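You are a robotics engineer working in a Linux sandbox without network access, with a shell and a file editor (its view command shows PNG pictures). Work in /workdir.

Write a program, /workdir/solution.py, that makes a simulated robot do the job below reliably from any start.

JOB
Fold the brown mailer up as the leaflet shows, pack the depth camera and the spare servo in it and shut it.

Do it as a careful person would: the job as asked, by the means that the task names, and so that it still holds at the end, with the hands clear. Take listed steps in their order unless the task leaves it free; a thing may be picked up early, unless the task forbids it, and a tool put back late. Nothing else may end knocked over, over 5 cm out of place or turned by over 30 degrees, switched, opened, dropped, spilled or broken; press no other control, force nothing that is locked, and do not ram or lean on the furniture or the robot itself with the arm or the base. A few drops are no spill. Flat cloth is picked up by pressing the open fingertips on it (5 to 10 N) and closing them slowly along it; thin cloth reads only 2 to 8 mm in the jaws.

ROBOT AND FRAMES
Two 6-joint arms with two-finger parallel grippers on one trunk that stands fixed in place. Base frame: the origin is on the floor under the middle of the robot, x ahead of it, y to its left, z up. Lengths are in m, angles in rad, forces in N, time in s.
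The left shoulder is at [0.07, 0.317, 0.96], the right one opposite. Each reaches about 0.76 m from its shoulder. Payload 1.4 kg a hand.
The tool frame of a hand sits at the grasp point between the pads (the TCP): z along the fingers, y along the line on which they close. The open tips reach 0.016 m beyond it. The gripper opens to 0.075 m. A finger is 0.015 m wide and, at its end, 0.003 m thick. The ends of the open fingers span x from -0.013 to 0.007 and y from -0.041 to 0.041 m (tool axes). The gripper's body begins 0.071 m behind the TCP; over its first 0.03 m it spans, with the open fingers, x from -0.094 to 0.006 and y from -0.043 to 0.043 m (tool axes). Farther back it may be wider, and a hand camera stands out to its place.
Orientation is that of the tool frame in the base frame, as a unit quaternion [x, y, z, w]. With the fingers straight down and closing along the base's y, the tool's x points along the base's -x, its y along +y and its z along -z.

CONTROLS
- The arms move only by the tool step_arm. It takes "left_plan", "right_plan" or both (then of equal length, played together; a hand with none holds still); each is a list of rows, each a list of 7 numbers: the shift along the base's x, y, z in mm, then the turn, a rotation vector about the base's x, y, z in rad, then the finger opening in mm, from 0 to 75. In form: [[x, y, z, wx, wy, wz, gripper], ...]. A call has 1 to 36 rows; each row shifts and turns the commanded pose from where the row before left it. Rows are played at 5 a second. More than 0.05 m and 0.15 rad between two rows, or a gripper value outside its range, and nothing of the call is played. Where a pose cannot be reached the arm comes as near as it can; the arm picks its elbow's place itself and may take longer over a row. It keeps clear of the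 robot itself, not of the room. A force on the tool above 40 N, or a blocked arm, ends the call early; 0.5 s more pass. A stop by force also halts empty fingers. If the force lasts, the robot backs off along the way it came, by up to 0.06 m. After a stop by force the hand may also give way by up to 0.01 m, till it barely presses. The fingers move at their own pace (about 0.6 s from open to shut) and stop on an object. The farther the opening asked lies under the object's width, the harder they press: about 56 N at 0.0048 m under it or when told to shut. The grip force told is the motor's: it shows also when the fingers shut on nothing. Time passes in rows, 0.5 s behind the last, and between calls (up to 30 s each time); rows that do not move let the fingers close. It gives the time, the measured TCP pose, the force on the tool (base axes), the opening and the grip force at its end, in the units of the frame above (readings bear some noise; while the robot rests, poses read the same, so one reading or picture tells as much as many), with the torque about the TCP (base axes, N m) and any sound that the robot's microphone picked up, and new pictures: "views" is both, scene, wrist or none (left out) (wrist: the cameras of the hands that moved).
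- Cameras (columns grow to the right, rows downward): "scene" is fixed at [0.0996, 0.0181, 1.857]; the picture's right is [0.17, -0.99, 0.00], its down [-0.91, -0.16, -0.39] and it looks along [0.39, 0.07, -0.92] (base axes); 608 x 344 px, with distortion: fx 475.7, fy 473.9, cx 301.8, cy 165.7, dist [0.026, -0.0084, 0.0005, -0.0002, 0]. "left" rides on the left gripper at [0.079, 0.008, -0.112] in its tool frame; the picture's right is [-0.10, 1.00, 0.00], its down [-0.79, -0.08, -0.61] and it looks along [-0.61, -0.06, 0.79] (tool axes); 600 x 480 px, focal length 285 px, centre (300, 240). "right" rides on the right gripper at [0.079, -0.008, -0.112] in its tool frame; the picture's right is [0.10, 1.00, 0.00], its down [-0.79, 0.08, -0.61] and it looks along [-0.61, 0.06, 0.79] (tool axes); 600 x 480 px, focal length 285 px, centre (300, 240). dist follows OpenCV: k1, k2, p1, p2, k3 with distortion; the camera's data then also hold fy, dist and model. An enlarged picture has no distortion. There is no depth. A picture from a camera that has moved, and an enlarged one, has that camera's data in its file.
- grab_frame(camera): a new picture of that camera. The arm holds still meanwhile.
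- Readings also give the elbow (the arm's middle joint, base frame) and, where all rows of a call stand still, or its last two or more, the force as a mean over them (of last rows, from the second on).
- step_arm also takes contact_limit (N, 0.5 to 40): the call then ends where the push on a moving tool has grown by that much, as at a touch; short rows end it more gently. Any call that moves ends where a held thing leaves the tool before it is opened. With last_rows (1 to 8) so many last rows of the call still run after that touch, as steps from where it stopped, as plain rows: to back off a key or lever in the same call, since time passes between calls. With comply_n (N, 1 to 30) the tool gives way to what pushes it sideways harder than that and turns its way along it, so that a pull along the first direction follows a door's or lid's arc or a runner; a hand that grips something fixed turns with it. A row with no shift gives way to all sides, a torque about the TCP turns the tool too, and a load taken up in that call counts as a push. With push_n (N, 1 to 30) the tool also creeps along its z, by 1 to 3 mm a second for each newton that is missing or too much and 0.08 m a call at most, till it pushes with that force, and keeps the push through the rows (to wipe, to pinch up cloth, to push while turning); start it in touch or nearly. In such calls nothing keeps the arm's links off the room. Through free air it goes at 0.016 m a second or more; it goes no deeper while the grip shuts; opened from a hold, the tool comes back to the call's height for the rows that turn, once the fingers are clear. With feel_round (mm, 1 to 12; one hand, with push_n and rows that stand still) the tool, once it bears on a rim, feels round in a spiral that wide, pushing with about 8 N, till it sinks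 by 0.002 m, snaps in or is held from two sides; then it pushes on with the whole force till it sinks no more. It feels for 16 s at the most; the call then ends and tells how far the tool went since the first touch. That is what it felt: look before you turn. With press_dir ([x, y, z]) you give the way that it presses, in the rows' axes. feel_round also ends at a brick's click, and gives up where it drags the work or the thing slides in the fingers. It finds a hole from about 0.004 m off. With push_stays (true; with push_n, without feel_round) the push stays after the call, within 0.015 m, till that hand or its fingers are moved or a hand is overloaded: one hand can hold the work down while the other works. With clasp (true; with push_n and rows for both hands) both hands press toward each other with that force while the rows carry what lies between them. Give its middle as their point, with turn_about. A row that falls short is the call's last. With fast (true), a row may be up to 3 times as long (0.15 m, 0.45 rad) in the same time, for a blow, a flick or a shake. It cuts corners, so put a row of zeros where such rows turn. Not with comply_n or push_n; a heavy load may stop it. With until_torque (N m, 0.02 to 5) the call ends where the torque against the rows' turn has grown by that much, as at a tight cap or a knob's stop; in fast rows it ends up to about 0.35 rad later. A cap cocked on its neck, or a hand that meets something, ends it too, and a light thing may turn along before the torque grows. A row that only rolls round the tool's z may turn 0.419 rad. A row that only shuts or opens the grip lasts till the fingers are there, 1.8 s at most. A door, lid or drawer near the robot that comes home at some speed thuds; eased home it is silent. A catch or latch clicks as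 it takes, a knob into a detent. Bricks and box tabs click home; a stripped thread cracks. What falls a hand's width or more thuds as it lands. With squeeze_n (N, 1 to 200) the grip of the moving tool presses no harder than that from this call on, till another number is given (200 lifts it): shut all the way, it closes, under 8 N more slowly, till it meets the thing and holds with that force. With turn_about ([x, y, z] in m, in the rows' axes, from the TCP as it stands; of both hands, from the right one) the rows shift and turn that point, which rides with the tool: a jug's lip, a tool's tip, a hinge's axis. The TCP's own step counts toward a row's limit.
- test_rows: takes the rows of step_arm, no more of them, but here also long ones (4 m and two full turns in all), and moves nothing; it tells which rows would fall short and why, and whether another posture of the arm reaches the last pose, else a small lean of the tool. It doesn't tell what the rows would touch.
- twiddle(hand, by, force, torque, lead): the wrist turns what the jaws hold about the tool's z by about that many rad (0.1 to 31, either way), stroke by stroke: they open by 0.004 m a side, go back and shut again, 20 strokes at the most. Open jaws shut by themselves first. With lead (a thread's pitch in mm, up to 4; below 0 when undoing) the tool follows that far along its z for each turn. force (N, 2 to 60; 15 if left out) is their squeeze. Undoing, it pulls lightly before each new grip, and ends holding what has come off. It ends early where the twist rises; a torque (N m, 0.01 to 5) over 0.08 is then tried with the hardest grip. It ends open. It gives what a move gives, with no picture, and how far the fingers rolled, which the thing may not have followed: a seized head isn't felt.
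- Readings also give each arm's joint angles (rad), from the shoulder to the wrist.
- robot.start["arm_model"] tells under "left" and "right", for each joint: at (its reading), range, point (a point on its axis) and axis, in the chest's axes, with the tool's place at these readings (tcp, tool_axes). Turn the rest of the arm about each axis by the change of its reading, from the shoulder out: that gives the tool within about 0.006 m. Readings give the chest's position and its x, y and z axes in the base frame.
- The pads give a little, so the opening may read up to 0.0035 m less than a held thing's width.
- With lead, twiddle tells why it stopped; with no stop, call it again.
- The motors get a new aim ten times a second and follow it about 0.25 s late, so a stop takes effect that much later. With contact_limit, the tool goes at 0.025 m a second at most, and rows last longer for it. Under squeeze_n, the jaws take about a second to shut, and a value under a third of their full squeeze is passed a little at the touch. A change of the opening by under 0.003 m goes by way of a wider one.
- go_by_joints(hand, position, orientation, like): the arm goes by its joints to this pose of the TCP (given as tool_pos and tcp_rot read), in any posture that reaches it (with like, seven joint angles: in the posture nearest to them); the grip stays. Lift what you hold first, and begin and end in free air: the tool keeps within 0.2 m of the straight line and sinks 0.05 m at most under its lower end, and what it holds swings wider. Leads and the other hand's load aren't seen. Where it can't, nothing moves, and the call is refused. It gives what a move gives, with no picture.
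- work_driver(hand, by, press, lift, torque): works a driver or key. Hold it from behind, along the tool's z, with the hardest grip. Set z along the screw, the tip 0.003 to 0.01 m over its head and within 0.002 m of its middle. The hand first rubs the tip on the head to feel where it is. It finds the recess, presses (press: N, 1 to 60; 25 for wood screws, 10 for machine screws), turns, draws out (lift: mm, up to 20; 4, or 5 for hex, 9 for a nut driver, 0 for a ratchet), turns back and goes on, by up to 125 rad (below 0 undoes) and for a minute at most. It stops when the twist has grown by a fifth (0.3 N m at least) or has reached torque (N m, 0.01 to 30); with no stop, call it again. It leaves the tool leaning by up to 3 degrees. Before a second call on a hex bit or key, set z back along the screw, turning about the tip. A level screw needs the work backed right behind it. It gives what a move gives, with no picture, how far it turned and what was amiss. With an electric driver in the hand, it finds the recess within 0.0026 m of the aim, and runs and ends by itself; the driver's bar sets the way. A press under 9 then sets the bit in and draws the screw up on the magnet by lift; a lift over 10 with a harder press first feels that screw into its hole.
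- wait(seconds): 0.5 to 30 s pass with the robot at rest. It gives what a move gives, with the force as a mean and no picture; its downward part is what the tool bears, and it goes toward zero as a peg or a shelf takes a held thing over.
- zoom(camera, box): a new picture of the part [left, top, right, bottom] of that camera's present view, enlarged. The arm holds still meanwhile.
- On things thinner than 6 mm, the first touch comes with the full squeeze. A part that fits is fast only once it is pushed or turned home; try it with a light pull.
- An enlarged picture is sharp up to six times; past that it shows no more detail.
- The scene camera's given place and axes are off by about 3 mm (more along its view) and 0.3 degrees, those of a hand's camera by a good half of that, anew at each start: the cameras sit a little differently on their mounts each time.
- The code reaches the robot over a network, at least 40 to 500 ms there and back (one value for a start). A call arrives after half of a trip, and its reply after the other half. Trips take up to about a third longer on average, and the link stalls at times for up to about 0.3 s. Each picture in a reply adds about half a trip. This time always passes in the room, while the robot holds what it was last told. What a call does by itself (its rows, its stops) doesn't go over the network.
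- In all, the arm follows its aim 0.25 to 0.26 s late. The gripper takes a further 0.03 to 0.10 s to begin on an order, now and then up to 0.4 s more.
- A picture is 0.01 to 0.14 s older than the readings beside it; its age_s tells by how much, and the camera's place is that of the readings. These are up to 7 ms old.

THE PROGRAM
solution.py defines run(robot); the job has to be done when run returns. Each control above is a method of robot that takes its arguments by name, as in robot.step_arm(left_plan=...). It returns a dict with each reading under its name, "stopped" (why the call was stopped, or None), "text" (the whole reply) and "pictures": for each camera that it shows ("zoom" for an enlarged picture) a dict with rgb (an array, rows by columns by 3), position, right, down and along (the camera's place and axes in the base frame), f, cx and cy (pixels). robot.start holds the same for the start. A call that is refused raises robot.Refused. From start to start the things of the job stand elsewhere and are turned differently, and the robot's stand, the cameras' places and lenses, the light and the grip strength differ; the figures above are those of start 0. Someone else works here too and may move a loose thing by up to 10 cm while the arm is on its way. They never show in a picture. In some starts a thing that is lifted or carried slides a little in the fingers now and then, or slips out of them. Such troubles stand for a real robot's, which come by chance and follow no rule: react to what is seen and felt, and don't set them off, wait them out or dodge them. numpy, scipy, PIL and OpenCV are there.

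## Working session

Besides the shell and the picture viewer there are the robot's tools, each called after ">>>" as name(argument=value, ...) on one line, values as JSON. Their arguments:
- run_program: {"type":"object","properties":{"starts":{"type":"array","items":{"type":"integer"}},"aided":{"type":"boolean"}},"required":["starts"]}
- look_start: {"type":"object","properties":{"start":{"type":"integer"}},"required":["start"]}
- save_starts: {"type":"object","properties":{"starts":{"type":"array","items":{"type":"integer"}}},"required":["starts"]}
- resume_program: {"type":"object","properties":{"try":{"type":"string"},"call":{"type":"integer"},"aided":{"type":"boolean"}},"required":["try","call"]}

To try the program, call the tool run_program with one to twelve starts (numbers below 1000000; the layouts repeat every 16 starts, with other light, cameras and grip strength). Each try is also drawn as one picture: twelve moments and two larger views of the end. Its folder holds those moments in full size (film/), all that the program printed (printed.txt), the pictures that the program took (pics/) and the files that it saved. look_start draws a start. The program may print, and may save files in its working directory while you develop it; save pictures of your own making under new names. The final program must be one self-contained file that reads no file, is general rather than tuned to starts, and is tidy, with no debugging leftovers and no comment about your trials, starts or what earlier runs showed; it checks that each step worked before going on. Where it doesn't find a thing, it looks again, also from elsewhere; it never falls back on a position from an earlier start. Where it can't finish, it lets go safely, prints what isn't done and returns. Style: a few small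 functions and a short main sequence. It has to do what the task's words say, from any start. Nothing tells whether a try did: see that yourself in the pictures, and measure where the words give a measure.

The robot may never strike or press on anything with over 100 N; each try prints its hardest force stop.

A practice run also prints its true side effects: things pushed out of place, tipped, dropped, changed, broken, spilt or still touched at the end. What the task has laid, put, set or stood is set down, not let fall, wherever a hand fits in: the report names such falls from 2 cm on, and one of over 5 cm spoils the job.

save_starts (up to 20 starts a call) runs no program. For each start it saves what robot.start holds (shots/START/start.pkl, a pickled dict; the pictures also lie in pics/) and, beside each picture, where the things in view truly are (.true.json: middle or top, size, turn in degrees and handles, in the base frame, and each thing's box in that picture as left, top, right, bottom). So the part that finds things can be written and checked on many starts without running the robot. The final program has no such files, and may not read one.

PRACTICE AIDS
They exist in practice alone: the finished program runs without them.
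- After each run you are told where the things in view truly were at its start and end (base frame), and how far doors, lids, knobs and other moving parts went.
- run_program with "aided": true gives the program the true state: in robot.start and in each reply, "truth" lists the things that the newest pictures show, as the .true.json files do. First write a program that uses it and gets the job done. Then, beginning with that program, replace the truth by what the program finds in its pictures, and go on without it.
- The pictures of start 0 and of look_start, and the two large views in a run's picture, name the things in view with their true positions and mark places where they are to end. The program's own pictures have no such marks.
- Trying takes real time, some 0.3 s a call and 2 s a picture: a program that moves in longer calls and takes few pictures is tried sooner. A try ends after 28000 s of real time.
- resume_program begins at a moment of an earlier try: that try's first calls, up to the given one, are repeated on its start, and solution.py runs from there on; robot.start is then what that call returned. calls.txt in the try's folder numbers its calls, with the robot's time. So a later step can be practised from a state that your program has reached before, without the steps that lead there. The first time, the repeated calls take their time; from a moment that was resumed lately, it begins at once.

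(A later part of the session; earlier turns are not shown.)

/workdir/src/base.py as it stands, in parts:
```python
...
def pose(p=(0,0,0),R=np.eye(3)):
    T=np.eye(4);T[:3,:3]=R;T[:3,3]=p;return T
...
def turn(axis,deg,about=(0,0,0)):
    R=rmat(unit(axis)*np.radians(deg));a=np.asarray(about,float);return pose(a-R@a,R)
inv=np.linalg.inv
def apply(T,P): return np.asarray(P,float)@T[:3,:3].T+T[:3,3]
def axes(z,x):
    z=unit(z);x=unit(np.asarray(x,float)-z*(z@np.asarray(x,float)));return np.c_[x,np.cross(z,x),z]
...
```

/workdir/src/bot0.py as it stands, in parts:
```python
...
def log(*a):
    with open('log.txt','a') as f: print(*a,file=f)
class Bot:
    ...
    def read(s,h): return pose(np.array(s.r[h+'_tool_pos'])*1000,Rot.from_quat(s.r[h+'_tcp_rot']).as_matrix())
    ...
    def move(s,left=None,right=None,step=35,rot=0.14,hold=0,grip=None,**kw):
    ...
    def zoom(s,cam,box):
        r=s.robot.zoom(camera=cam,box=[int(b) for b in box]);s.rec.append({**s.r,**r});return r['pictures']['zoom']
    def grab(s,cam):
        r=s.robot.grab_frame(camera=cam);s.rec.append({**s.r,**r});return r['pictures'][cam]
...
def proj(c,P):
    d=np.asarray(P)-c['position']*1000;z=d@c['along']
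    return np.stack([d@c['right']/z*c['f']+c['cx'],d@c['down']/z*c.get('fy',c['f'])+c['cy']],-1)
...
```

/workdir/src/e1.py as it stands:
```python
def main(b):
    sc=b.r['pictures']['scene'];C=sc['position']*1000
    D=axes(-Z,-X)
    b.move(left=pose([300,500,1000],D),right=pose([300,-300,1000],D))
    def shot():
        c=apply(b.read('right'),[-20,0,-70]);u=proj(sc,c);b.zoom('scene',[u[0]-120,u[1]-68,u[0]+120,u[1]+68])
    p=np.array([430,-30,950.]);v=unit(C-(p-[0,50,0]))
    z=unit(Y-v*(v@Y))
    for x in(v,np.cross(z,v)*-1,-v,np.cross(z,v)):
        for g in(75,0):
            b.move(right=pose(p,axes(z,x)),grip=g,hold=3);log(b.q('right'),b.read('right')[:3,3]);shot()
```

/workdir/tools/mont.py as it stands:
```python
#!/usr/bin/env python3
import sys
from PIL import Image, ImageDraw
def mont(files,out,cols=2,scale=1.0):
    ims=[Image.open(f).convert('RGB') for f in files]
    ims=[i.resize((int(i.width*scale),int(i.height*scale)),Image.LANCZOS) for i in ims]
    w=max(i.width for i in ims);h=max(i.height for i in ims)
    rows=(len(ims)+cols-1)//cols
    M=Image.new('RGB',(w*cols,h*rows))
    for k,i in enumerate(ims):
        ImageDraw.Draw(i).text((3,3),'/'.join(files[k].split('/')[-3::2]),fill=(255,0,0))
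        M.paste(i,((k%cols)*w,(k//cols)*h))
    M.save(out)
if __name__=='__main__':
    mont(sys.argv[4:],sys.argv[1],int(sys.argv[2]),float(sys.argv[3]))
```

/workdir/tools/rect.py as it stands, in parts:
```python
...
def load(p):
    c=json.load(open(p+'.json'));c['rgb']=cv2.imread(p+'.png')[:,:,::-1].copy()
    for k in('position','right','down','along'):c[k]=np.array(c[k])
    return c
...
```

```bash
cd /workdir; sed -i 's/for x in(v,np.cross(z,v)\*-1,-v,np.cross(z,v)):/for x in(np.cross(z,v)*-1,unit(-v-np.cross(z,v)),-v,unit(-v+np.cross(z,v)),np.cross(z,v)):/' src/e1.py; cat src/base.py src/bot0.py src/e1.py > solution.py
```

```text
(no output)
```

>>> run_program(starts=[1], aided=true)

```text
start 1: the program ran to its end; ended at 29 s after 21 calls; force stops 0; side effects: none; picture: runs/004_start1/film.png
truly, at the start (base frame, m): brown mailer middle [0.402, 0.067, 0.741], turned 5.0 degrees; depth camera middle [0.382, -0.235, 0.749], turned -89.0 degrees; brown mailer inside top [0.401, 0.071, 0.743], turned 5.0 degrees; spare servo middle [0.397, 0.369, 0.75], turned 148.0 degrees; brown mailer left lid wing middle [0.293, 0.22, 0.741], turned to 0.0 degrees (shut 90.0, open 0.0); brown mailer lid middle [0.387, 0.229, 0.741], turned to -0.0 degrees (shut 90.0, open 0.0); brown mailer left back ear middle [0.292, 0.138, 0.741], turned to 0.0 degrees (shut 90.0, open 0.0); brown mailer tuck flap middle [0.38, 0.305, 0.741], turned to -0.0 degrees (shut 90.0, open 0.0); brown mailer back wall middle [0.394, 0.149, 0.741], turned to -0.0 degrees (shut 90.0, open 0.0); brown mailer right lid wing middle [0.481, 0.238, 0.741], turned to 0.0 degrees (shut 90.0, open 0.0); brown mailer left outer wall middle [0.288, 0.057, 0.741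], turned to -0.0 degrees (shut 90.0, open 0.0); brown mailer right back ear middle [0.496, 0.157, 0.741], turned to 0.0 degrees (shut 90.0, open 0.0); brown mailer left wall top middle [0.254, 0.054, 0.741], turned to -0.0 degrees (shut 90.0, open 0.0); brown mailer left front ear middle [0.307, -0.022, 0.741], turned to -0.0 degrees (shut 90.0, open 0.0); brown mailer left inner wall middle [0.222, 0.051, 0.741], turned to -0.0 degrees (shut 90.0, open 0.0); brown mailer right outer wall middle [0.515, 0.078, 0.741], turned to -0.0 degrees (shut 90.0, open 0.0)
truly, at the end (base frame, m): brown mailer middle [0.402, 0.067, 0.741], turned 5.0 degrees; depth camera middle [0.382, -0.235, 0.749], turned -89.0 degrees; brown mailer inside top [0.401, 0.071, 0.743], turned 5.0 degrees; spare servo middle [0.397, 0.369, 0.75], turned 148.0 degrees; brown mailer front wall middle [0.409, -0.014, 0.741], turned to 0.0 degrees (shut 90.0, open 0.0); brown mailer right front ear middle [0.511, -0.003, 0.741], turned to -0.0 degrees (shut 90.0, open 0.0); brown mailer right outer wall middle [0.515, 0.078, 0.741], turned to -0.0 degrees (shut 90.0, open 0.0); brown mailer left front ear middle [0.307, -0.022, 0.741], turned to -0.0 degrees (shut 90.0, open 0.0); brown mailer right wall top middle [0.549, 0.081, 0.741], turned to -0.0 degrees (shut 90.0, open 0.0); brown mailer left outer wall middle [0.288, 0.057, 0.741], turned to -0.0 degrees (shut 90.0, open 0.0); brown mailer back wall middle [0.394, 0.149, 0.741], turned to -0.0 degrees (shut 90.0, open 0.0); brown mailer right inner wall middle [0.582, 0.084, 0.741], turned to -0.0 degrees (shut 90.0, open 0.0); brown mailer right back ear middle [0.496, 0.157, 0.741], turned to 0.0 degrees (shut 90.0, open 0.0); brown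 mailer left wall top middle [0.254, 0.054, 0.741], turned to -0.0 degrees (shut 90.0, open 0.0); brown mailer left back ear middle [0.292, 0.138, 0.741], turned to 0.0 degrees (shut 90.0, open 0.0); brown mailer left inner wall middle [0.222, 0.051, 0.741], turned to -0.0 degrees (shut 90.0, open 0.0)
truly, parts that move: brown mailer left lid wing turns from 90 (shut) to 0 (open) degrees: 0 at the start, 0 to 0 on the way, 0 at the end; brown mailer lid turns from 90 (shut) to 0 (open) degrees: -0 at the start, -0 to -0 on the way, -0 at the end; brown mailer left back ear turns from 90 (shut) to 0 (open) degrees: 0 at the start, 0 to 0 on the way, 0 at the end; brown mailer tuck flap turns from 90 (shut) to 0 (open) degrees: -0 at the start, -0 to -0 on the way, -0 at the end; brown mailer back wall turns from 90 (shut) to 0 (open) degrees: -0 at the start, -0 to -0 on the way, -0 at the end; brown mailer right lid wing turns from 90 (shut) to 0 (open) degrees: 0 at the start, 0 to 0 on the way, 0 at the end; brown mailer left outer wall turns from 90 (shut) to 0 (open) degrees: -0 at the start, -0 to -0 on the way, -0 at the end; brown mailer right back ear turns from 90 (shut) to 0 (open) degrees: 0 at the start, 0 to 0 on the way, 0 at the end
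```

```bash
cd /workdir; ls runs/004_start1; cat runs/004_start1/log.txt; python3 - <<'EOF'
exec(open('src/base.py').read());exec(open('src/bot0.py').read())
rec=[r for r in pickle.load(open('runs/004_start1/rec.pkl','rb')) if 'zoom' in r['pictures']]
ims=[]
for i in (0,1,4,5,8,9):
    r=rec[i];c=r['pictures']['zoom'];T=pose(np.array(r['right_tool_pos'])*1000,Rot.from_quat(r['right_tcp_rot']).as_matrix())
    S=2.5
    zs=np.arange(-220,30,1/S);us=np.arange(100,-110,-1/S);ZZ,U=np.meshgrid(zs,us)
    P=np.stack([U,0*U,ZZ],-1) if i not in(4,5) else np.stack([0*U-40,U,ZZ],-1)
    uv=proj(c,apply(T,P)).astype(np.float32)
    im=cv2.remap(c['rgb'],uv[...,0],uv[...,1],cv2.INTER_CUBIC);im=(255*(im/255)**0.55).astype(np.uint8)
    g=im.copy()
    for z in range(-220,30,20):
        x=int((z+220)*S);cv2.line(g,(x,0),(x,999),(255,255,0));cv2.putText(im,str(z),(x,10),0,0.35,(255,0,0))
    for u in range(-100,100,20):
        y=int((100-u)*S);cv2.line(g,(0,y),(999,y),(255,255,0));cv2.putText(im,str(u),(0,y),0,0.35,(255,0,0))
    ims.append((im*0.75+g*0.25).astype(np.uint8))
cv2.imwrite('v/a.png',np.vstack([np.hstack(ims[0::2]),np.hstack(ims[1::2])])[:,:,::-1])
EOF
```

```text
calls.txt
film
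film.png
log.txt
pics
printed.txt
rec.pkl
solution.py
[ 0.3  0.6  2.  -0.5  0.3  0.8] [431.4 -28.9 951.1]
[ 0.3  0.6  2.  -0.5  0.3  0.8] [431.2 -29.2 951.5]
[ 0.3  0.5  2.  -0.5  0.3  0.1] [428.7 -30.2 949.2]
[ 0.3  0.4  2.  -0.5  0.3  0.1] [429.5 -30.  949.9]
[ 0.3  0.4  2.2 -0.6  0.4 -0.6] [429.6 -30.2 949.2]
[ 0.3  0.4  2.2 -0.6  0.4 -0.6] [429.3 -30.3 948.7]
[ 0.3  0.3  2.3 -0.7  0.4 -1.4] [428.8 -30.5 951.2]
[ 0.3  0.3  2.3 -0.7  0.4 -1.4] [429.3 -31.  950.8]
18 ['right hand out of reach, approached as far as the arm can: row 6 (row 6: joint 6 at its end (1 is at the shoulder); short by 0.002 m and 0.087 rad)']
[ 0.3  0.5  2.4 -1.   0.4 -2. ] [429.2 -28.5 949.1]
[ 0.3  0.5  2.4 -1.   0.4 -2. ] [429.5 -28.8 950.7]
```

View /workdir/v/a.png

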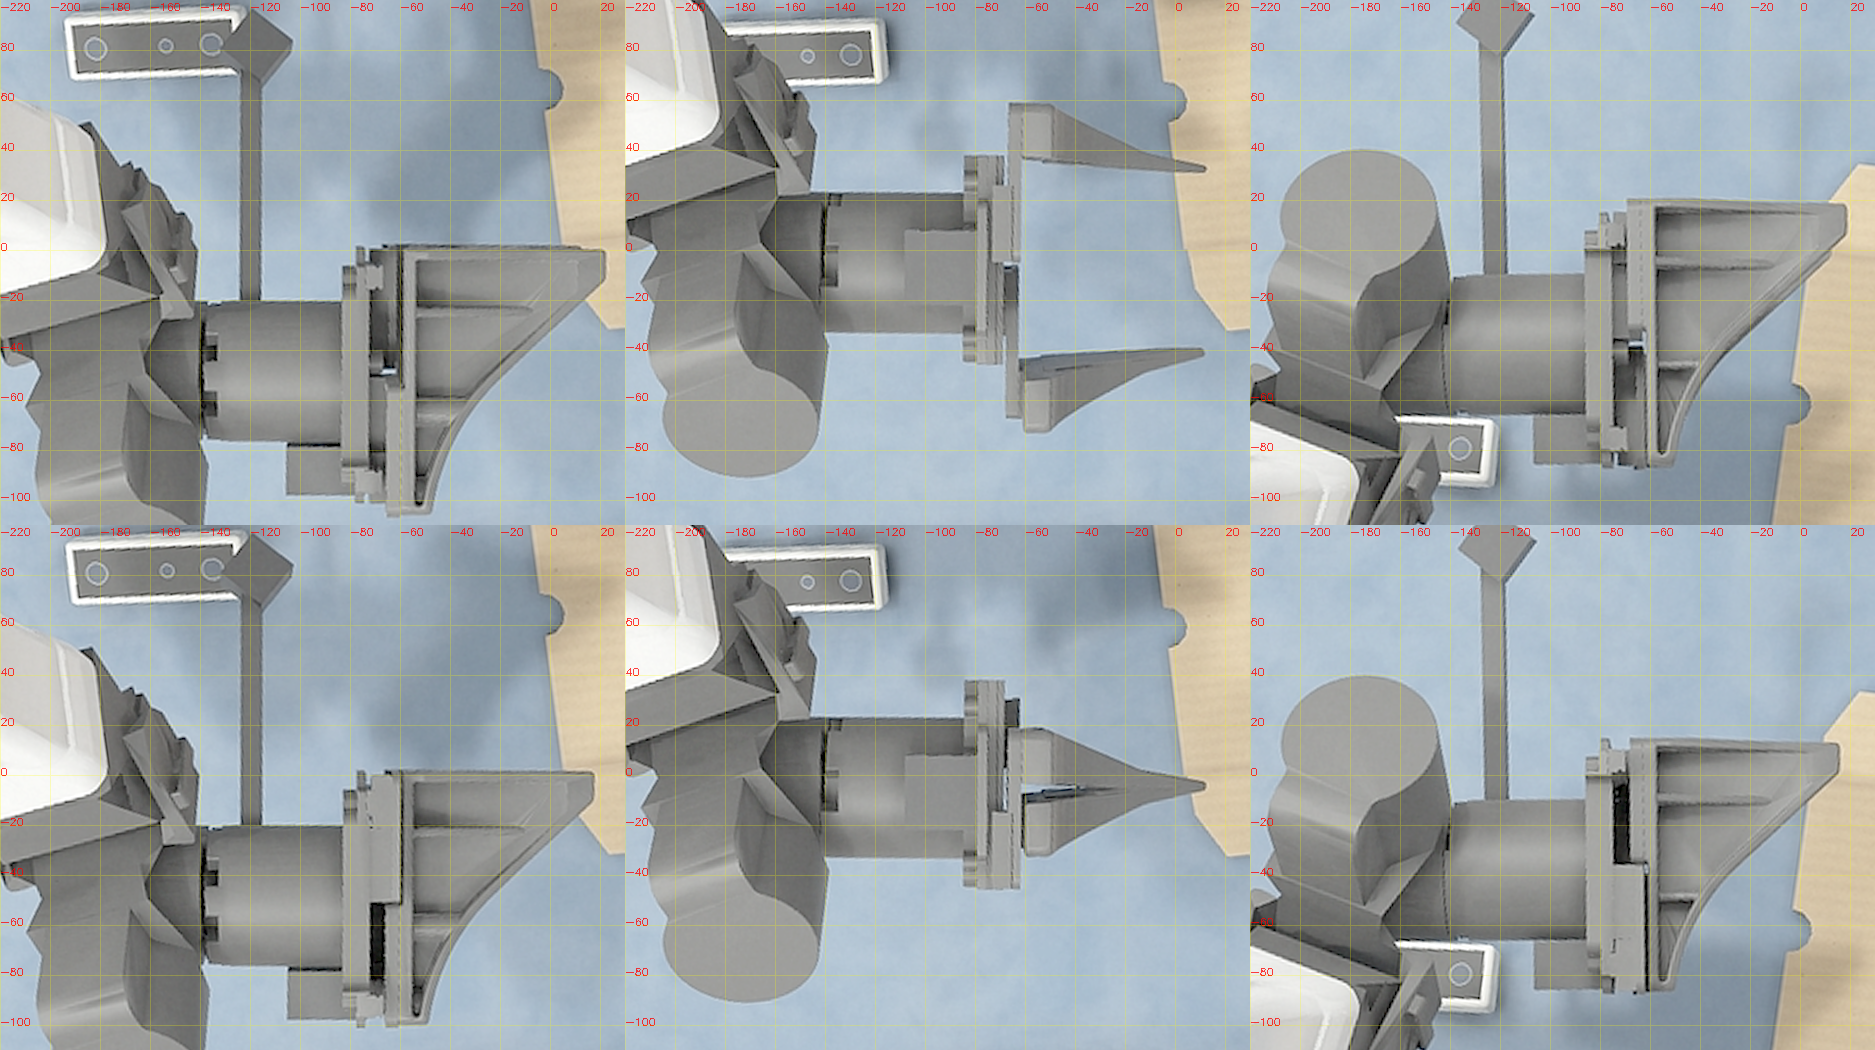

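```bash
cd /workdir; cat >> src/bot0.py <<'EOF'
SHORT={'left lid wing':'Lw','right lid wing':'Rw','lid':'lid','tuck flap':'tuck','back wall':'B','front wall':'F','left back ear':'LBe','right back ear':'RBe','left front ear':'LFe','right front ear':'RFe','left outer wall':'Lo','right outer wall':'Ro','left wall top':'Lt','right wall top':'Rt','left inner wall':'Li','right inner wall':'Ri'}
def tbox(r):
    t=[x for x in r['truth'] if x['name']=='brown mailer'][0]
    return pose([t['centre'][0]*1000,t['centre'][1]*1000,740])@turn(Z,t['yaw'])
def tang(r): return {SHORT[x['name'][13:]]:int(x['now']) for x in r.get('truth',[]) if 'now' in x}
def st(b,tag,B,h='right'):
    t=[x for x in b.r.get('truth',[]) if x['name']=='brown mailer']
    log(len(b.rec),tag,'tip',apply(inv(B)@b.read(h),[1,0,16]),'F',np.array(b.r[h+'_wrist_force'])@B[:3,:3],' '.join(f'{k}={v}' for k,v in sorted(tang(b.r).items()) if v),*[(x['centre'],x['yaw'],x['tilt']) for x in t])
def tip(B,p,z,x,at=(1,0,16)):
    return B@pose(p,axes(z,x))@pose(-np.array(at,float))
def sd(a): return np.sin(np.radians(a))
def cd(a): return np.cos(np.radians(a))
EOF
cat > src/e1.py <<'EOF'
def main(b):
    B=tbox(b.r)
    zl=[0,-sd(25),-cd(25)];zr=[0,sd(20),-cd(20)]
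    b.move(left=tip(B,[0,35,60],zl,-X),right=tip(B,[30,-130,60],zr,-X),grip=0)
    b.move(left=tip(B,[0,35,-8],zl,-X),right=tip(B,[30,-130,10],zr,-X),step=10,hold=2);st(b,'press',B,'left')
    for z in(6,4,2,0,-2,-4):
        b.move(right=tip(B,[30,-130,z],zr,-X),hold=2);st(b,f'z{z}',B)
    for y in(-120,-116,-113,-110,-107,-104):
        b.move(right=tip(B,[30,y,-4],zr,-X),hold=2);st(b,f'y{y}',B)
    b.grab('right')
    for a in(0,5,10,15,20,30,40,50,60):
        b.move(right=tip(B,[30,-51.5-53*cd(a),53*sd(a)],zr,-X),step=4);st(b,f'a{a}',B)
    b.grab('right')
    b.move(right=tip(B,[30,-130,60],zr,-X),step=10);st(b,f'off',B)
    for i in range(3):
        b.r=b.robot.wait(seconds=5);st(b,'wait',B)
EOF
cat src/base.py src/bot0.py src/e1.py > solution.py
```

```text
(no output)
```

>>> run_program(starts=[1], aided=true)

```text
start 1: the program ran to its end; ended at 52 s after 29 calls; force stops 0; side effects: mailer is still touched; picture: runs/005_start1/film.png
truly, at the start (base frame, m): brown mailer middle [0.402, 0.067, 0.741], turned 5.0 degrees; depth camera middle [0.382, -0.235, 0.749], turned -89.0 degrees; brown mailer inside top [0.401, 0.071, 0.743], turned 5.0 degrees; spare servo middle [0.397, 0.369, 0.75], turned 148.0 degrees; brown mailer left lid wing middle [0.293, 0.22, 0.741], turned to 0.0 degrees (shut 90.0, open 0.0); brown mailer lid middle [0.387, 0.229, 0.741], turned to -0.0 degrees (shut 90.0, open 0.0); brown mailer left back ear middle [0.292, 0.138, 0.741], turned to 0.0 degrees (shut 90.0, open 0.0); brown mailer tuck flap middle [0.38, 0.305, 0.741], turned to -0.0 degrees (shut 90.0, open 0.0); brown mailer back wall middle [0.394, 0.149, 0.741], turned to -0.0 degrees (shut 90.0, open 0.0); brown mailer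 right lid wing middle [0.481, 0.238, 0.741], turned to 0.0 degrees (shut 90.0, open 0.0); brown mailer left outer wall middle [0.288, 0.057, 0.741], turned to -0.0 degrees (shut 90.0, open 0.0); brown mailer right back ear middle [0.496, 0.157, 0.741], turned to 0.0 degrees (shut 90.0, open 0.0); brown mailer left wall top middle [0.254, 0.054, 0.741], turned to -0.0 degrees (shut 90.0, open 0.0); brown mailer left front ear middle [0.307, -0.022, 0.741], turned to -0.0 degrees (shut 90.0, open 0.0); brown mailer left inner wall middle [0.222, 0.051, 0.741], turned to -0.0 degrees (shut 90.0, open 0.0); brown mailer right outer wall middle [0.515, 0.078, 0.741], turned to -0.0 degrees (shut 90.0, open 0.0)
truly, at the end (base frame, m): brown mailer middle [0.402, 0.062, 0.741], turned 6.0 degrees; depth camera middle [0.382, -0.235, 0.749], turned -89.0 degrees; brown mailer inside top [0.402, 0.066, 0.743], turned 6.0 degrees; spare servo middle [0.397, 0.369, 0.75], turned 148.0 degrees; brown mailer back wall middle [0.394, 0.144, 0.741], turned to 0.0 degrees (shut 90.0, open 0.0); brown mailer front wall middle [0.41, -0.019, 0.742], turned to -0.0 degrees (shut 90.0, open 0.0); brown mailer right back ear middle [0.496, 0.152, 0.742], turned to 0.0 degrees (shut 90.0, open 0.0); brown mailer left back ear middle [0.292, 0.132, 0.742], turned to 0.0 degrees (shut 90.0, open 0.0); brown mailer right front ear middle [0.512, -0.008, 0.742], turned to 0.0 degrees (shut 90.0, open 0.0); brown mailer lid middle [0.386, 0.224, 0.742], turned to -0.0 degrees (shut 90.0, open 0.0); brown mailer right outer wall middle [0.516, 0.073, 0.741], turned to 0.0 degrees (shut 90.0, open 0.0); brown mailer left outer wall middle [0.289, 0.051, 0.742], turned to 0.0 degrees (shut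 90.0, open 0.0); brown mailer right lid wing middle [0.48, 0.233, 0.742], turned to -0.0 degrees (shut 90.0, open 0.0); brown mailer left lid wing middle [0.293, 0.215, 0.742], turned to -0.0 degrees (shut 90.0, open 0.0); brown mailer right wall top middle [0.549, 0.076, 0.742], turned to -0.0 degrees (shut 90.0, open 0.0); brown mailer left wall top middle [0.255, 0.048, 0.742], turned to -0.0 degrees (shut 90.0, open 0.0)
truly, parts that move: brown mailer left lid wing turns from 90 (shut) to 0 (open) degrees: 0 at the start, 0 to 0 on the way, -0 at the end; brown mailer lid turns from 90 (shut) to 0 (open) degrees: -0 at the start, -0 to -0 on the way, -0 at the end; brown mailer left back ear turns from 90 (shut) to 0 (open) degrees: 0 at the start, 0 to 0 on the way, 0 at the end; brown mailer tuck flap turns from 90 (shut) to 0 (open) degrees: -0 at the start, -0 to -0 on the way, -0 at the end; brown mailer back wall turns from 90 (shut) to 0 (open) degrees: -0 at the start, -0 to -0 on the way, 0 at the end; brown mailer right lid wing turns from 90 (shut) to 0 (open) degrees: 0 at the start, 0 to 0 on the way, -0 at the end; brown mailer left outer wall turns from 90 (shut) to 0 (open) degrees: -0 at the start, -0 to -0 on the way, 0 at the end; brown mailer right back ear turns from 90 (shut) to 0 (open) degrees: 0 at the start, 0 to 0 on the way, 0 at the end
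```

```bash
cd /workdir; cat $(ls -d runs/* | tail -1)/log.txt
```

```text
2 press tip [-2.8 34.5 -0.2] F [-1.1  5.8 13.7]  ([0.402, 0.064, 0.741], 6.0, 0)
3 z6 tip [  30.2 -131.     9.2] F [-0.7 -0.5  3.4]  ([0.402, 0.064, 0.741], 6.0, 0)
4 z4 tip [  29.9 -131.     6.6] F [-1.2  0.5  1.6]  ([0.402, 0.064, 0.741], 6.0, 0)
5 z2 tip [  29.9 -131.     4. ] F [-3.  -1.6  3.1]  ([0.402, 0.064, 0.741], 6.0, 0)
6 z0 tip [  29.9 -130.8    2.9] F [-3.4 -0.4  3.8]  ([0.402, 0.064, 0.741], 6.0, 0)
7 z-2 tip [  29.5 -130.3    2.7] F [-1.8 -0.6  6.4]  ([0.402, 0.064, 0.741], 6.0, 0)
8 z-4 tip [  28.9 -129.7    2.3] F [-4.7 -3.2  8.4]  ([0.402, 0.064, 0.741], 6.0, 0)
9 y-120 tip [  28.2 -127.9    2. ] F [-4.9 -7.4 10.7]  ([0.402, 0.063, 0.741], 6.0, 0)
10 y-116 tip [  28.  -127.2    1.7] F [-4.1 -9.6 12. ]  ([0.402, 0.063, 0.741], 6.0, 0)
11 y-113 tip [  28.  -126.9    1.6] F [ -4.7 -10.   13.4]  ([0.402, 0.063, 0.741], 6.0, 0)
12 y-110 tip [  27.7 -126.3    1.3] F [-4.8 -9.8 13.5]  ([0.402, 0.063, 0.741], 6.0, 0)
13 y-107 tip [  27.6 -125.9    1.1] F [ -3.8 -11.9  15.4]  ([0.402, 0.063, 0.741], 6.0, 0)
14 y-104 tip [  27.2 -125.5    1.1] F [ -3.8 -12.8  15.9]  ([0.402, 0.063, 0.741], 6.0, 0)
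16 a0 tip [  28.  -125.8    1.8] F [ 2.6 -9.9 10.5]  ([0.402, 0.063, 0.741], 6.0, 0)
17 a5 tip [  29.2 -111.6    5.2] F [-0.7 -2.5  9.6]  ([0.402, 0.063, 0.741], 6.0, 0)
18 a10 tip [  29.2 -111.2    6.4] F [ 3.3 -0.9 -0.2]  ([0.402, 0.063, 0.741], 6.0, 0)
19 a15 tip [  28.9 -105.6    9.6] F [ 0.7 -0.2 -2.7]  ([0.402, 0.063, 0.741], 6.0, 0)
20 a20 tip [  30.3 -103.7   13.9] F [ 1.4  0.2 -4. ]  ([0.402, 0.063, 0.741], 6.0, 0)
21 a30 tip [ 30.2 -99.3  22.5] F [ 0.7  0.  -3. ]  ([0.402, 0.063, 0.741], 6.0, 0)
22 a40 tip [ 29.8 -93.9  30.6] F [ 0.4 -0.4 -3.7]  ([0.402, 0.063, 0.741], 6.0, 0)
23 a50 tip [ 30.1 -87.1  37.5] F [ 0.8 -0.4 -2.6]  ([0.402, 0.063, 0.741], 6.0, 0)
24 a60 tip [ 30.3 -78.7  44.4] F [-2.  -1.6 -1.6]  ([0.402, 0.063, 0.741], 6.0, 0)
26 off tip [  31.5 -130.2   58.2] F [ 8.1  1.9 -1.3]  ([0.402, 0.062, 0.741], 6.0, 0)
26 wait tip [  31.2 -130.5   58.5] F [ 6.4  2.2 -1.4]  ([0.402, 0.062, 0.741], 6.0, 0)
26 wait tip [  31.3 -130.6   58.8] F [ 4.3  1.  -1.3]  ([0.402, 0.062, 0.741], 6.0, 0)
26 wait tip [  31.3 -130.5   59.1] F [ 4.   2.1 -1.9]  ([0.402, 0.062, 0.741], 6.0, 0)
```

```bash
cd /workdir; cat > src/e1.py <<'EOF'
def main(b):
    B=tbox(b.r)
    zl=[0,-sd(15),-cd(15)]
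    b.move(left=tip(B,[-30,38,60],zl,-X),right=tip(B,[30,-130,60],-Z,-X),grip=0)
    b.move(left=tip(B,[-30,38,-10],zl,-X),step=10,hold=2);st(b,'press',B,'left')
    for t,amax in((5,45),(20,70),(35,90)):
        B=tbox(b.r)
        zr=[0,sd(t),-cd(t)]
        b.move(right=tip(B,[40,-122,10],zr,-X),step=10,hold=2)
        b.move(right=tip(B,[40,-122,-3],zr,-X),step=4,hold=3);st(b,f'touch',B)
        z0=apply(inv(B)@b.read('right'),[1,0,16])[2]+0.5
        for y in(-122,-119,-116,-113,-110,-107,-104):
            b.move(right=tip(B,[40,y,z0],zr,-X),step=2,hold=1);st(b,f'y{y}',B)
        b.grab('right')
        for a in(5,10,20,30,40,50,60,70,80,90):
            if a>amax:break
            b.move(right=tip(B,[40,-51.5-53*cd(a),z0+53*sd(a)],zr,-X),step=4);st(b,f'a{a}',B)
        b.grab('right')
        b.move(right=tip(B,[40,-130,60],zr,-X),step=10);st(b,f'off',B)
        b.r=b.robot.wait(seconds=10);st(b,'wait',B)
EOF
cat src/base.py src/bot0.py src/e1.py > solution.py
```

```text
(no output)
```

>>> run_program(starts=[1], aided=true)

```text
start 1: the program ran to its end; ended at 118 s after 64 calls; force stops 0; side effects: mailer is still touched; picture: runs/006_start1/film.png
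truly, at the start (base frame, m): brown mailer middle [0.402, 0.067, 0.741], turned 5.0 degrees; depth camera middle [0.382, -0.235, 0.749], turned -89.0 degrees; brown mailer inside top [0.401, 0.071, 0.743], turned 5.0 degrees; spare servo middle [0.397, 0.369, 0.75], turned 148.0 degrees; brown mailer left lid wing middle [0.293, 0.22, 0.741], turned to 0.0 degrees (shut 90.0, open 0.0); brown mailer lid middle [0.387, 0.229, 0.741], turned to -0.0 degrees (shut 90.0, open 0.0); brown mailer left back ear middle [0.292, 0.138, 0.741], turned to 0.0 degrees (shut 90.0, open 0.0); brown mailer tuck flap middle [0.38, 0.305, 0.741], turned to -0.0 degrees (shut 90.0, open 0.0); brown mailer back wall middle [0.394, 0.149, 0.741], turned to -0.0 degrees (shut 90.0, open 0.0); brown mailer right lid wing middle [0.481, 0.238, 0.741], turned to 0.0 degrees (shut 90.0, open 0.0); brown mailer left outer wall middle [0.288, 0.057, 0.741], turned to -0.0 degrees (shut 90.0, open 0.0); brown mailer right back ear middle [0.496, 0.157, 0.741], turned to 0.0 degrees (shut 90.0, open 0.0); brown mailer left wall top middle [0.254, 0.054, 0.741], turned to -0.0 degrees (shut 90.0, open 0.0); brown mailer left front ear middle [0.307, -0.022, 0.741], turned to -0.0 degrees (shut 90.0, open 0.0); brown mailer left inner wall middle [0.222, 0.051, 0.741], turned to -0.0 degrees (shut 90.0, open 0.0); brown mailer right outer wall middle [0.515, 0.078, 0.741], turned to -0.0 degrees (shut 90.0, open 0.0)
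truly, at the end (base frame, m): brown mailer middle [0.401, 0.063, 0.741], turned 6.0 degrees; depth camera middle [0.382, -0.235, 0.749], turned -89.0 degrees; brown mailer inside top [0.401, 0.067, 0.743], turned 6.0 degrees; spare servo middle [0.397, 0.369, 0.75], turned 148.0 degrees; brown mailer back wall middle [0.393, 0.144, 0.741], turned to 0.0 degrees (shut 90.0, open 0.0); brown mailer left back ear middle [0.291, 0.132, 0.742], turned to 0.1 degrees (shut 90.0, open 0.0); brown mailer front wall middle [0.41, -0.019, 0.742], turned to -0.0 degrees (shut 90.0, open 0.0); brown mailer left outer wall middle [0.288, 0.051, 0.742], turned to 0.0 degrees (shut 90.0, open 0.0); brown mailer right front ear middle [0.511, -0.007, 0.742], turned to -0.0 degrees (shut 90.0, open 0.0); brown mailer lid middle [0.385, 0.224, 0.742], turned to -0.0 degrees (shut 90.0, open 0.0); brown mailer left wall top middle [0.254, 0.047, 0.742], turned to -0.0 degrees (shut 90.0, open 0.0); brown mailer left lid wing middle [0.291, 0.215, 0.742], turned to 0.0 degrees (shut 90.0, open 0.0); brown mailer right back ear middle [0.495, 0.153, 0.742], turned to 0.0 degrees (shut 90.0, open 0.0); brown mailer left front ear middle [0.308, -0.028, 0.742], turned to 0.0 degrees (shut 90.0, open 0.0); brown mailer right outer wall middle [0.515, 0.074, 0.742], turned to 0.0 degrees (shut 90.0, open 0.0); brown mailer left inner wall middle [0.221, 0.044, 0.742], turned to -0.0 degrees (shut 90.0, open 0.0)
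truly, parts that move: brown mailer left lid wing turns from 90 (shut) to 0 (open) degrees: 0 at the start, 0 to 0 on the way, 0 at the end; brown mailer lid turns from 90 (shut) to 0 (open) degrees: -0 at the start, -0 to -0 on the way, -0 at the end; brown mailer left back ear turns from 90 (shut) to 0 (open) degrees: 0 at the start, 0 to 0.1 on the way, 0.1 at the end; brown mailer tuck flap turns from 90 (shut) to 0 (open) degrees: -0 at the start, -0 to -0 on the way, -0 at the end; brown mailer back wall turns from 90 (shut) to 0 (open) degrees: -0 at the start, -0 to -0 on the way, 0 at the end; brown mailer right lid wing turns from 90 (shut) to 0 (open) degrees: 0 at the start, 0 to 0 on the way, 0 at the end; brown mailer left outer wall turns from 90 (shut) to 0 (open) degrees: -0 at the start, -0 to -0 on the way, 0 at the end; brown mailer right back ear turns from 90 (shut) to 0 (open) degrees: 0 at the start, 0 to 0 on the way, 0 at the end
```

```bash
cd /workdir; cat $(ls -d runs/* | tail -1)/log.txt
```

```text
2 press tip [-32.6  41.3  -0.2] F [ 0.9  6.9 22.1]  ([0.402, 0.067, 0.741], 5.0, 0)
4 touch tip [  40.5 -122.9    1.1] F [4.9 1.6 5.5]  ([0.402, 0.067, 0.741], 5.0, 0)
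5 y-122 tip [  40.7 -122.9    2. ] F [3.9 1.  0.7]  ([0.402, 0.067, 0.741], 5.0, 0)
6 y-119 tip [  42.4 -120.     3.8] F [-8.4 -4.5  1.6]  ([0.402, 0.067, 0.741], 5.0, 0)
7 y-116 tip [  43.5 -116.3    3.6] F [-9.5 -4.2  2.8]  ([0.402, 0.067, 0.741], 5.0, 0)
8 y-113 tip [  43.3 -113.9    3.4] F [-7.7 -3.6  2.9]  ([0.402, 0.067, 0.741], 5.0, 0)
9 y-110 tip [  42.6 -111.7    3.6] F [-9.8 -4.5  1.6]  ([0.402, 0.067, 0.741], 5.0, 0)
10 y-107 tip [  43.3 -108.1    3.7] F [-8.7 -5.1  0.5]  ([0.402, 0.067, 0.741], 5.0, 0)
11 y-104 tip [  41.7 -107.8    3.6] F [-9.8 -5.5  1.5]  ([0.402, 0.067, 0.741], 5.0, 0)
13 a5 tip [  43.1 -106.2    6.7] F [-4.4 -2.6 -0.2]  ([0.402, 0.067, 0.741], 5.0, 0)
14 a10 tip [  41.3 -106.9    8. ] F [ 0.1 -0.3 -3.3]  ([0.402, 0.066, 0.741], 5.0, 0)
15 a20 tip [  42.  -103.8   16.8] F [ 0.2  0.4 -3.2]  ([0.402, 0.066, 0.741], 5.0, 0)
16 a30 tip [ 41.7 -99.   25. ] F [-0.7 -1.2 -2.2]  ([0.402, 0.066, 0.741], 5.0, 0)
17 a40 tip [ 42.9 -92.9  34.9] F [-5.7 -3.8 -0.7]  ([0.402, 0.066, 0.741], 5.0, 0)
19 off tip [  39.  -131.8   57.8] F [10.3  4.4 -0.3]  ([0.402, 0.066, 0.741], 5.0, 0)
19 wait tip [  39.2 -131.8   58.3] F [ 5.7  2.3 -2. ]  ([0.402, 0.066, 0.741], 6.0, 0)
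21 touch tip [  40.2 -122.8    2.7] F [-1.5 -0.5  5.8]  ([0.402, 0.065, 0.741], 6.0, 0)
22 y-122 tip [  41.4 -122.2    4.4] F [-2.8 -0.2  0.7]  ([0.401, 0.065, 0.741], 6.0, 0)
23 y-119 tip [  41.5 -119.1    5.2] F [-6.2 -1.9  1. ]  ([0.401, 0.065, 0.741], 6.0, 0)
24 y-116 tip [  42.3 -116.3    6.3] F [-8.1 -2.6  1.7]  ([0.401, 0.065, 0.741], 6.0, 0)
25 y-113 tip [  41.2 -113.5    6.1] F [-6.3 -1.6  1.6]  ([0.401, 0.065, 0.741], 6.0, 0)
26 y-110 tip [  42.4 -110.5    6.8] F [-7.4 -3.   2.2]  ([0.401, 0.065, 0.741], 6.0, 0)
27 y-107 tip [  41.7 -107.8    6.6] F [-8.1 -3.3  0.8]  ([0.401, 0.065, 0.741], 6.0, 0)
28 y-104 tip [  42.1 -106.6    6.3] F [-6.6 -3.   2.8]  ([0.401, 0.065, 0.741], 6.0, 0)
30 a5 tip [  41.4 -106.3    7.3] F [-0.2 -0.5 -0.5]  ([0.401, 0.065, 0.741], 6.0, 0)
31 a10 tip [  39.9 -105.6    9.2] F [ 0.7 -0.7 -2.8]  ([0.401, 0.065, 0.741], 6.0, 0)
32 a20 tip [  40.8 -102.7   18.9] F [ 3.7  0.  -2.4]  ([0.401, 0.065, 0.741], 6.0, 0)
33 a30 tip [ 39.9 -99.1  26.2] F [ 0.9 -1.4 -3.2]  ([0.401, 0.065, 0.741], 6.0, 0)
34 a40 tip [ 39.9 -93.1  34. ] F [ 1.1 -0.4 -3.4]  ([0.401, 0.065, 0.741], 6.0, 0)
35 a50 tip [ 40.9 -86.3  42.3] F [-0.5 -0.3 -2.6]  ([0.401, 0.065, 0.741], 6.0, 0)
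36 a60 tip [ 41.7 -78.6  49.7] F [-4.6 -1.2  0.3]  ([0.401, 0.065, 0.741], 6.0, 0)
37 a70 tip [ 41.7 -69.3  55.4] F [-9.6 -3.5  0.9]  ([0.401, 0.065, 0.741], 6.0, 0)
39 off tip [  39.6 -131.    58.3] F [ 8.2  3.1 -2. ]  ([0.401, 0.064, 0.741], 6.0, 0)
39 wait tip [  39.5 -131.3   58.8] F [ 5.8  1.7 -0.4]  ([0.401, 0.064, 0.741], 6.0, 0)
41 touch tip [  38.8 -120.7    4.1] F [-2.8 -1.8  7.5]  ([0.401, 0.064, 0.741], 6.0, 0)
42 y-122 tip [  39.4 -120.4    6. ] F [ 6.8 -0.5 -1.1]  ([0.401, 0.064, 0.741], 6.0, 0)
43 y-119 tip [  39.2 -120.     5.9] F [ 3.7 -1.9  0.2]  ([0.401, 0.064, 0.741], 6.0, 0)
44 y-116 tip [  39.  -116.     6.5] F [ 4.4 -0.5 -0.3]  ([0.401, 0.064, 0.741], 6.0, 0)
45 y-113 tip [  38.6 -113.5    6.3] F [ 2.9 -0.4 -1.6]  ([0.401, 0.064, 0.741], 6.0, 0)
46 y-110 tip [  38.3 -110.4    6.8] F [ 2.5 -1.7  0.5]  ([0.401, 0.064, 0.741], 6.0, 0)
47 y-107 tip [  38.5 -109.8    6.4] F [-5.  -4.2  1.8]  ([0.401, 0.064, 0.741], 6.0, 0)
48 y-104 tip [  38.3 -109.     6.3] F [-4.2 -5.3  2.5]  ([0.401, 0.064, 0.741], 6.0, 0)
50 a5 tip [  38.4 -108.9    7. ] F [ 0.9 -4.4 -0.9]  ([0.401, 0.064, 0.741], 6.0, 0)
51 a10 tip [  39.  -107.3    9.2] F [ 0.9 -1.5 -2.9]  ([0.401, 0.063, 0.741], 6.0, 0)
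52 a20 tip [  40.7 -102.8   18.8] F [ 0.3 -0.3 -3.4]  ([0.401, 0.063, 0.741], 6.0, 0)
53 a30 tip [ 40.9 -99.1  27.4] F [ 1.6  0.6 -2.6]  ([0.401, 0.063, 0.741], 6.0, 0)
54 a40 tip [ 40.1 -93.8  34.5] F [ 0.3  0.1 -2.7]  ([0.401, 0.063, 0.741], 6.0, 0)
55 a50 tip [ 40.6 -87.3  42.1] F [-0.6  0.2 -2.8]  ([0.401, 0.063, 0.741], 6.0, 0)
56 a60 tip [ 40.3 -78.3  48. ] F [ 0.6  0.3 -2.9]  ([0.401, 0.063, 0.741], 6.0, 0)
57 a70 tip [ 39.7 -70.   52.4] F [ 0.2  0.3 -3. ]  ([0.401, 0.063, 0.741], 6.0, 0)
58 a80 tip [ 41.  -59.4  58.3] F [-4.9 -1.2  0.3]  ([0.401, 0.063, 0.741], 6.0, 0)
59 a90 tip [ 40.9 -50.3  62. ] F [-8.6 -2.9  1.2]  ([0.401, 0.063, 0.741], 6.0, 0)
61 off tip [  41.9 -129.6   57.6] F [ 8.3  1.7 -2.2]  ([0.401, 0.063, 0.741], 6.0, 0)
61 wait tip [  41.3 -129.9   58.2] F [ 5.2  0.7 -1.1]  ([0.401, 0.063, 0.741], 6.0, 0)
```

```bash
cd /workdir; cat > src/e1.py <<'EOF'
def main(b):
    B=tbox(b.r)
    zl=[0,-sd(15),-cd(15)]
    b.move(left=tip(B,[-30,38,60],zl,-X),right=tip(B,[30,-130,60],-Z,-X),grip=0)
    b.move(left=tip(B,[-30,38,-10],zl,-X),step=10,hold=2);st(b,'press',B,'left')
    for t,amax in((8,45),(20,70),(35,90)):
        B=tbox(b.r)
        zr=[0,sd(t),-cd(t)]
        b.move(right=tip(B,[40,-120,10],zr,-X),step=10,hold=2)
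        b.move(right=tip(B,[40,-118,-3],zr,-X),step=4,hold=3);st(b,f'touch',B)
        z0=apply(inv(B)@b.read('right'),[1,0,16])[2]-2.5
        for y in(-112,-106,-100):
            b.move(right=tip(B,[40,y,z0],zr,-X),step=2,hold=1);st(b,f'y{y}',B)
        b.zoom('right',[240,150,360,246])
        for a in(5,10,15,20,30,40,50,60,70,80,90):
            if a>amax:break
            b.move(right=tip(B,[40,-51.5-49*cd(a),z0+52*sd(a)],zr,-X),step=4);st(b,f'a{a}',B)
            if a>=20 and tang(b.r)['F']<1:break
        b.grab('right')
        b.move(right=tip(B,[40,-130,60],zr,-X),step=10);st(b,f'off',B)
        b.r=b.robot.wait(seconds=10);st(b,'wait',B)
EOF
cat src/base.py src/bot0.py src/e1.py > solution.py
```

```text
(no output)
```

>>> run_program(starts=[1], aided=true)

```text
start 1: the program ran to its end; ended at 89 s after 42 calls; force stops 0; side effects: mailer is still touched; picture: runs/007_start1/film.png
truly, at the start (base frame, m): brown mailer middle [0.402, 0.067, 0.741], turned 5.0 degrees; depth camera middle [0.382, -0.235, 0.749], turned -89.0 degrees; brown mailer inside top [0.401, 0.071, 0.743], turned 5.0 degrees; spare servo middle [0.397, 0.369, 0.75], turned 148.0 degrees; brown mailer left lid wing middle [0.293, 0.22, 0.741], turned to 0.0 degrees (shut 90.0, open 0.0); brown mailer lid middle [0.387, 0.229, 0.741], turned to -0.0 degrees (shut 90.0, open 0.0); brown mailer left back ear middle [0.292, 0.138, 0.741], turned to 0.0 degrees (shut 90.0, open 0.0); brown mailer tuck flap middle [0.38, 0.305, 0.741], turned to -0.0 degrees (shut 90.0, open 0.0); brown mailer back wall middle [0.394, 0.149, 0.741], turned to -0.0 degrees (shut 90.0, open 0.0); brown mailer right lid wing middle [0.481, 0.238, 0.741], turned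 to 0.0 degrees (shut 90.0, open 0.0); brown mailer left outer wall middle [0.288, 0.057, 0.741], turned to -0.0 degrees (shut 90.0, open 0.0); brown mailer right back ear middle [0.496, 0.157, 0.741], turned to 0.0 degrees (shut 90.0, open 0.0); brown mailer left wall top middle [0.254, 0.054, 0.741], turned to -0.0 degrees (shut 90.0, open 0.0); brown mailer left front ear middle [0.307, -0.022, 0.741], turned to -0.0 degrees (shut 90.0, open 0.0); brown mailer left inner wall middle [0.222, 0.051, 0.741], turned to -0.0 degrees (shut 90.0, open 0.0); brown mailer right outer wall middle [0.515, 0.078, 0.741], turned to -0.0 degrees (shut 90.0, open 0.0)
truly, at the end (base frame, m): brown mailer middle [0.402, 0.063, 0.741], turned 6.0 degrees; depth camera middle [0.382, -0.235, 0.749], turned -89.0 degrees; brown mailer inside top [0.401, 0.067, 0.743], turned 6.0 degrees; spare servo middle [0.397, 0.369, 0.75], turned 148.0 degrees; brown mailer back wall middle [0.393, 0.145, 0.742], turned to 0.2 degrees (shut 90.0, open 0.0); brown mailer left back ear middle [0.291, 0.133, 0.742], turned to 0.1 degrees (shut 90.0, open 0.0); brown mailer front wall middle [0.41, -0.018, 0.742], turned to 0.3 degrees (shut 90.0, open 0.0); brown mailer left outer wall middle [0.288, 0.051, 0.742], turned to 0.2 degrees (shut 90.0, open 0.0); brown mailer right front ear middle [0.512, -0.006, 0.742], turned to -0.0 degrees (shut 90.0, open 0.0); brown mailer lid middle [0.384, 0.225, 0.742], turned to -0.1 degrees (shut 90.0, open 0.0); brown mailer left wall top middle [0.254, 0.048, 0.742], turned to -0.0 degrees (shut 90.0, open 0.0); brown mailer left lid wing middle [0.291, 0.215, 0.742], turned to -0.0 degrees (shut 90.0, open 0.0); brown mailer right back ear middle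 [0.495, 0.154, 0.742], turned to 0.0 degrees (shut 90.0, open 0.0); brown mailer left front ear middle [0.308, -0.028, 0.742], turned to -0.0 degrees (shut 90.0, open 0.0); brown mailer right outer wall middle [0.515, 0.075, 0.742], turned to 0.1 degrees (shut 90.0, open 0.0); brown mailer left inner wall middle [0.222, 0.044, 0.742], turned to -0.0 degrees (shut 90.0, open 0.0)
truly, parts that move: brown mailer left lid wing turns from 90 (shut) to 0 (open) degrees: 0 at the start, 0 to 0 on the way, -0 at the end; brown mailer lid turns from 90 (shut) to 0 (open) degrees: -0 at the start, -0.1 to -0 on the way, -0.1 at the end; brown mailer left back ear turns from 90 (shut) to 0 (open) degrees: 0 at the start, 0 to 0.1 on the way, 0.1 at the end; brown mailer tuck flap turns from 90 (shut) to 0 (open) degrees: -0 at the start, -0 to -0 on the way, -0 at the end; brown mailer back wall turns from 90 (shut) to 0 (open) degrees: -0 at the start, -0 to 0.8 on the way, 0.2 at the end; brown mailer right lid wing turns from 90 (shut) to 0 (open) degrees: 0 at the start, 0 to 0 on the way, 0 at the end; brown mailer left outer wall turns from 90 (shut) to 0 (open) degrees: -0 at the start, -0 to 0.2 on the way, 0.2 at the end; brown mailer right back ear turns from 90 (shut) to 0 (open) degrees: 0 at the start, 0 to 0 on the way, 0 at the end
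```

```bash
cd /workdir; cat $(ls -d runs/* | tail -1)/log.txt
```

```text
2 press tip [-32.8  41.   -0.2] F [-0.3  7.7 22.4]  ([0.402, 0.067, 0.741], 5.0, 0)
4 touch tip [  39.1 -119.9    1.2] F [-8.4 -3.6  4.4]  ([0.402, 0.067, 0.741], 5.0, 0)
5 y-112 tip [  38.8 -118.     1.4] F [-8.5 -4.7  5.1]  ([0.402, 0.067, 0.741], 5.0, 0)
6 y-106 tip [  38.7 -116.2    1.3] F [-8.4 -7.3  4.6]  ([0.402, 0.067, 0.741], 5.0, 0)
7 y-100 tip [  38.5 -112.3    1.1] F [-9.3 -7.9  6.5]  ([0.402, 0.067, 0.741], 5.0, 0)
9 a5 tip [  39.1 -111.9    2.2] F [ 7.4 -0.8  2.5]  ([0.402, 0.067, 0.741], 5.0, 0)
10 a10 tip [  39.5 -107.3    4.2] F [-2.6 -3.  -3.3]  ([0.402, 0.067, 0.741], 5.0, 0)
11 a15 tip [  39.5 -106.8    7.6] F [-0.9 -3.4 -2.4] F=3 ([0.402, 0.067, 0.742], 5.0, 0)
12 a20 tip [  39.8 -106.7   10.4] F [ 6.9 -0.6 -4.8] F=4 ([0.402, 0.067, 0.742], 5.0, 1)
13 a30 tip [ 40.7 -97.2  20.2] F [ 5.4  2.4 -2.9]  ([0.402, 0.067, 0.741], 5.0, 0)
15 off tip [  41.6 -130.7   56.5] F [ 4.3  1.6 -1.4]  ([0.402, 0.066, 0.741], 5.0, 0)
15 wait tip [  41.7 -130.8   57.7] F [ 2.8  1.4 -1.4]  ([0.402, 0.066, 0.741], 6.0, 0)
17 touch tip [  39.7 -118.6    2.3] F [-2.  -1.2  6.8]  ([0.402, 0.066, 0.741], 6.0, 0)
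18 y-112 tip [  39.4 -117.7    2.9] F [-6.8 -6.5  4.6]  ([0.402, 0.065, 0.741], 6.0, 0)
19 y-106 tip [  39.2 -116.8    2.3] F [-6.9 -7.4  7.7]  ([0.402, 0.065, 0.741], 6.0, 0)
20 y-100 tip [  38.8 -116.     2. ] F [-5.5 -9.6  9.5]  ([0.402, 0.065, 0.741], 6.0, 0)
22 a5 tip [  39.3 -116.1    3. ] F [-0.2 -6.8  4.5]  ([0.402, 0.065, 0.741], 6.0, 0)
23 a10 tip [  40.  -108.4    4.3] F [-4.5 -4.9 -0.2]  ([0.402, 0.065, 0.741], 6.0, 0)
24 a15 tip [  39.5 -108.4    7.3] F [-0.3 -3.2 -2.7] F=1 ([0.402, 0.065, 0.741], 6.0, 0)
25 a20 tip [  38.5 -101.6   13.2] F [ 2.  -0.3 -3.6]  ([0.402, 0.065, 0.741], 6.0, 0)
27 off tip [  42.4 -130.4   56.9] F [ 7.7  2.8 -2.2]  ([0.402, 0.065, 0.741], 6.0, 0)
27 wait tip [  41.2 -131.2   57.5] F [ 4.9  1.4 -3. ]  ([0.402, 0.064, 0.741], 6.0, 0)
29 touch tip [  38.5 -119.4    3.9] F [ 2.1 -3.2  9.3]  ([0.402, 0.064, 0.741], 6.0, 0)
30 y-112 tip [  38.2 -118.2    4.7] F [ 0.4 -8.5  8. ]  ([0.402, 0.064, 0.741], 6.0, 0)
31 y-106 tip [  37.7 -116.9    4.3] F [  0.3 -12.1  10.4]  ([0.401, 0.064, 0.741], 6.0, 0)
32 y-100 tip [  38.1 -114.     4.1] F [ -1.4 -12.3  10.3]  ([0.401, 0.064, 0.741], 6.0, 0)
34 a5 tip [  39.4 -108.5    4.9] F [ 1.4 -4.1  4.2]  ([0.402, 0.064, 0.741], 6.0, 0)
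35 a10 tip [  39.8 -108.4    5.9] F [-0.3 -4.1 -0.6]  ([0.402, 0.064, 0.741], 6.0, 0)
36 a15 tip [  39.2 -108.4    7.2] F [ 0.6 -4.9 -3.1]  ([0.402, 0.064, 0.741], 6.0, 0)
37 a20 tip [  37.9 -101.2   14.1] F [ 0.4 -0.1 -3.5]  ([0.402, 0.064, 0.741], 6.0, 0)
39 off tip [  40.7 -132.1   55.3] F [ 2.1  0.4 -3.4]  ([0.402, 0.064, 0.741], 6.0, 0)
39 wait tip [  40.6 -132.3   56.7] F [ 2.5  0.6 -1.8]  ([0.402, 0.063, 0.741], 6.0, 0)
```

```bash
cd /workdir; P=$(ls -d runs/* | tail -1); tools/mont.py v/a.png 2 1 $P/pics/*zoom.png $P/film/03*
```

```text
(no output)
```

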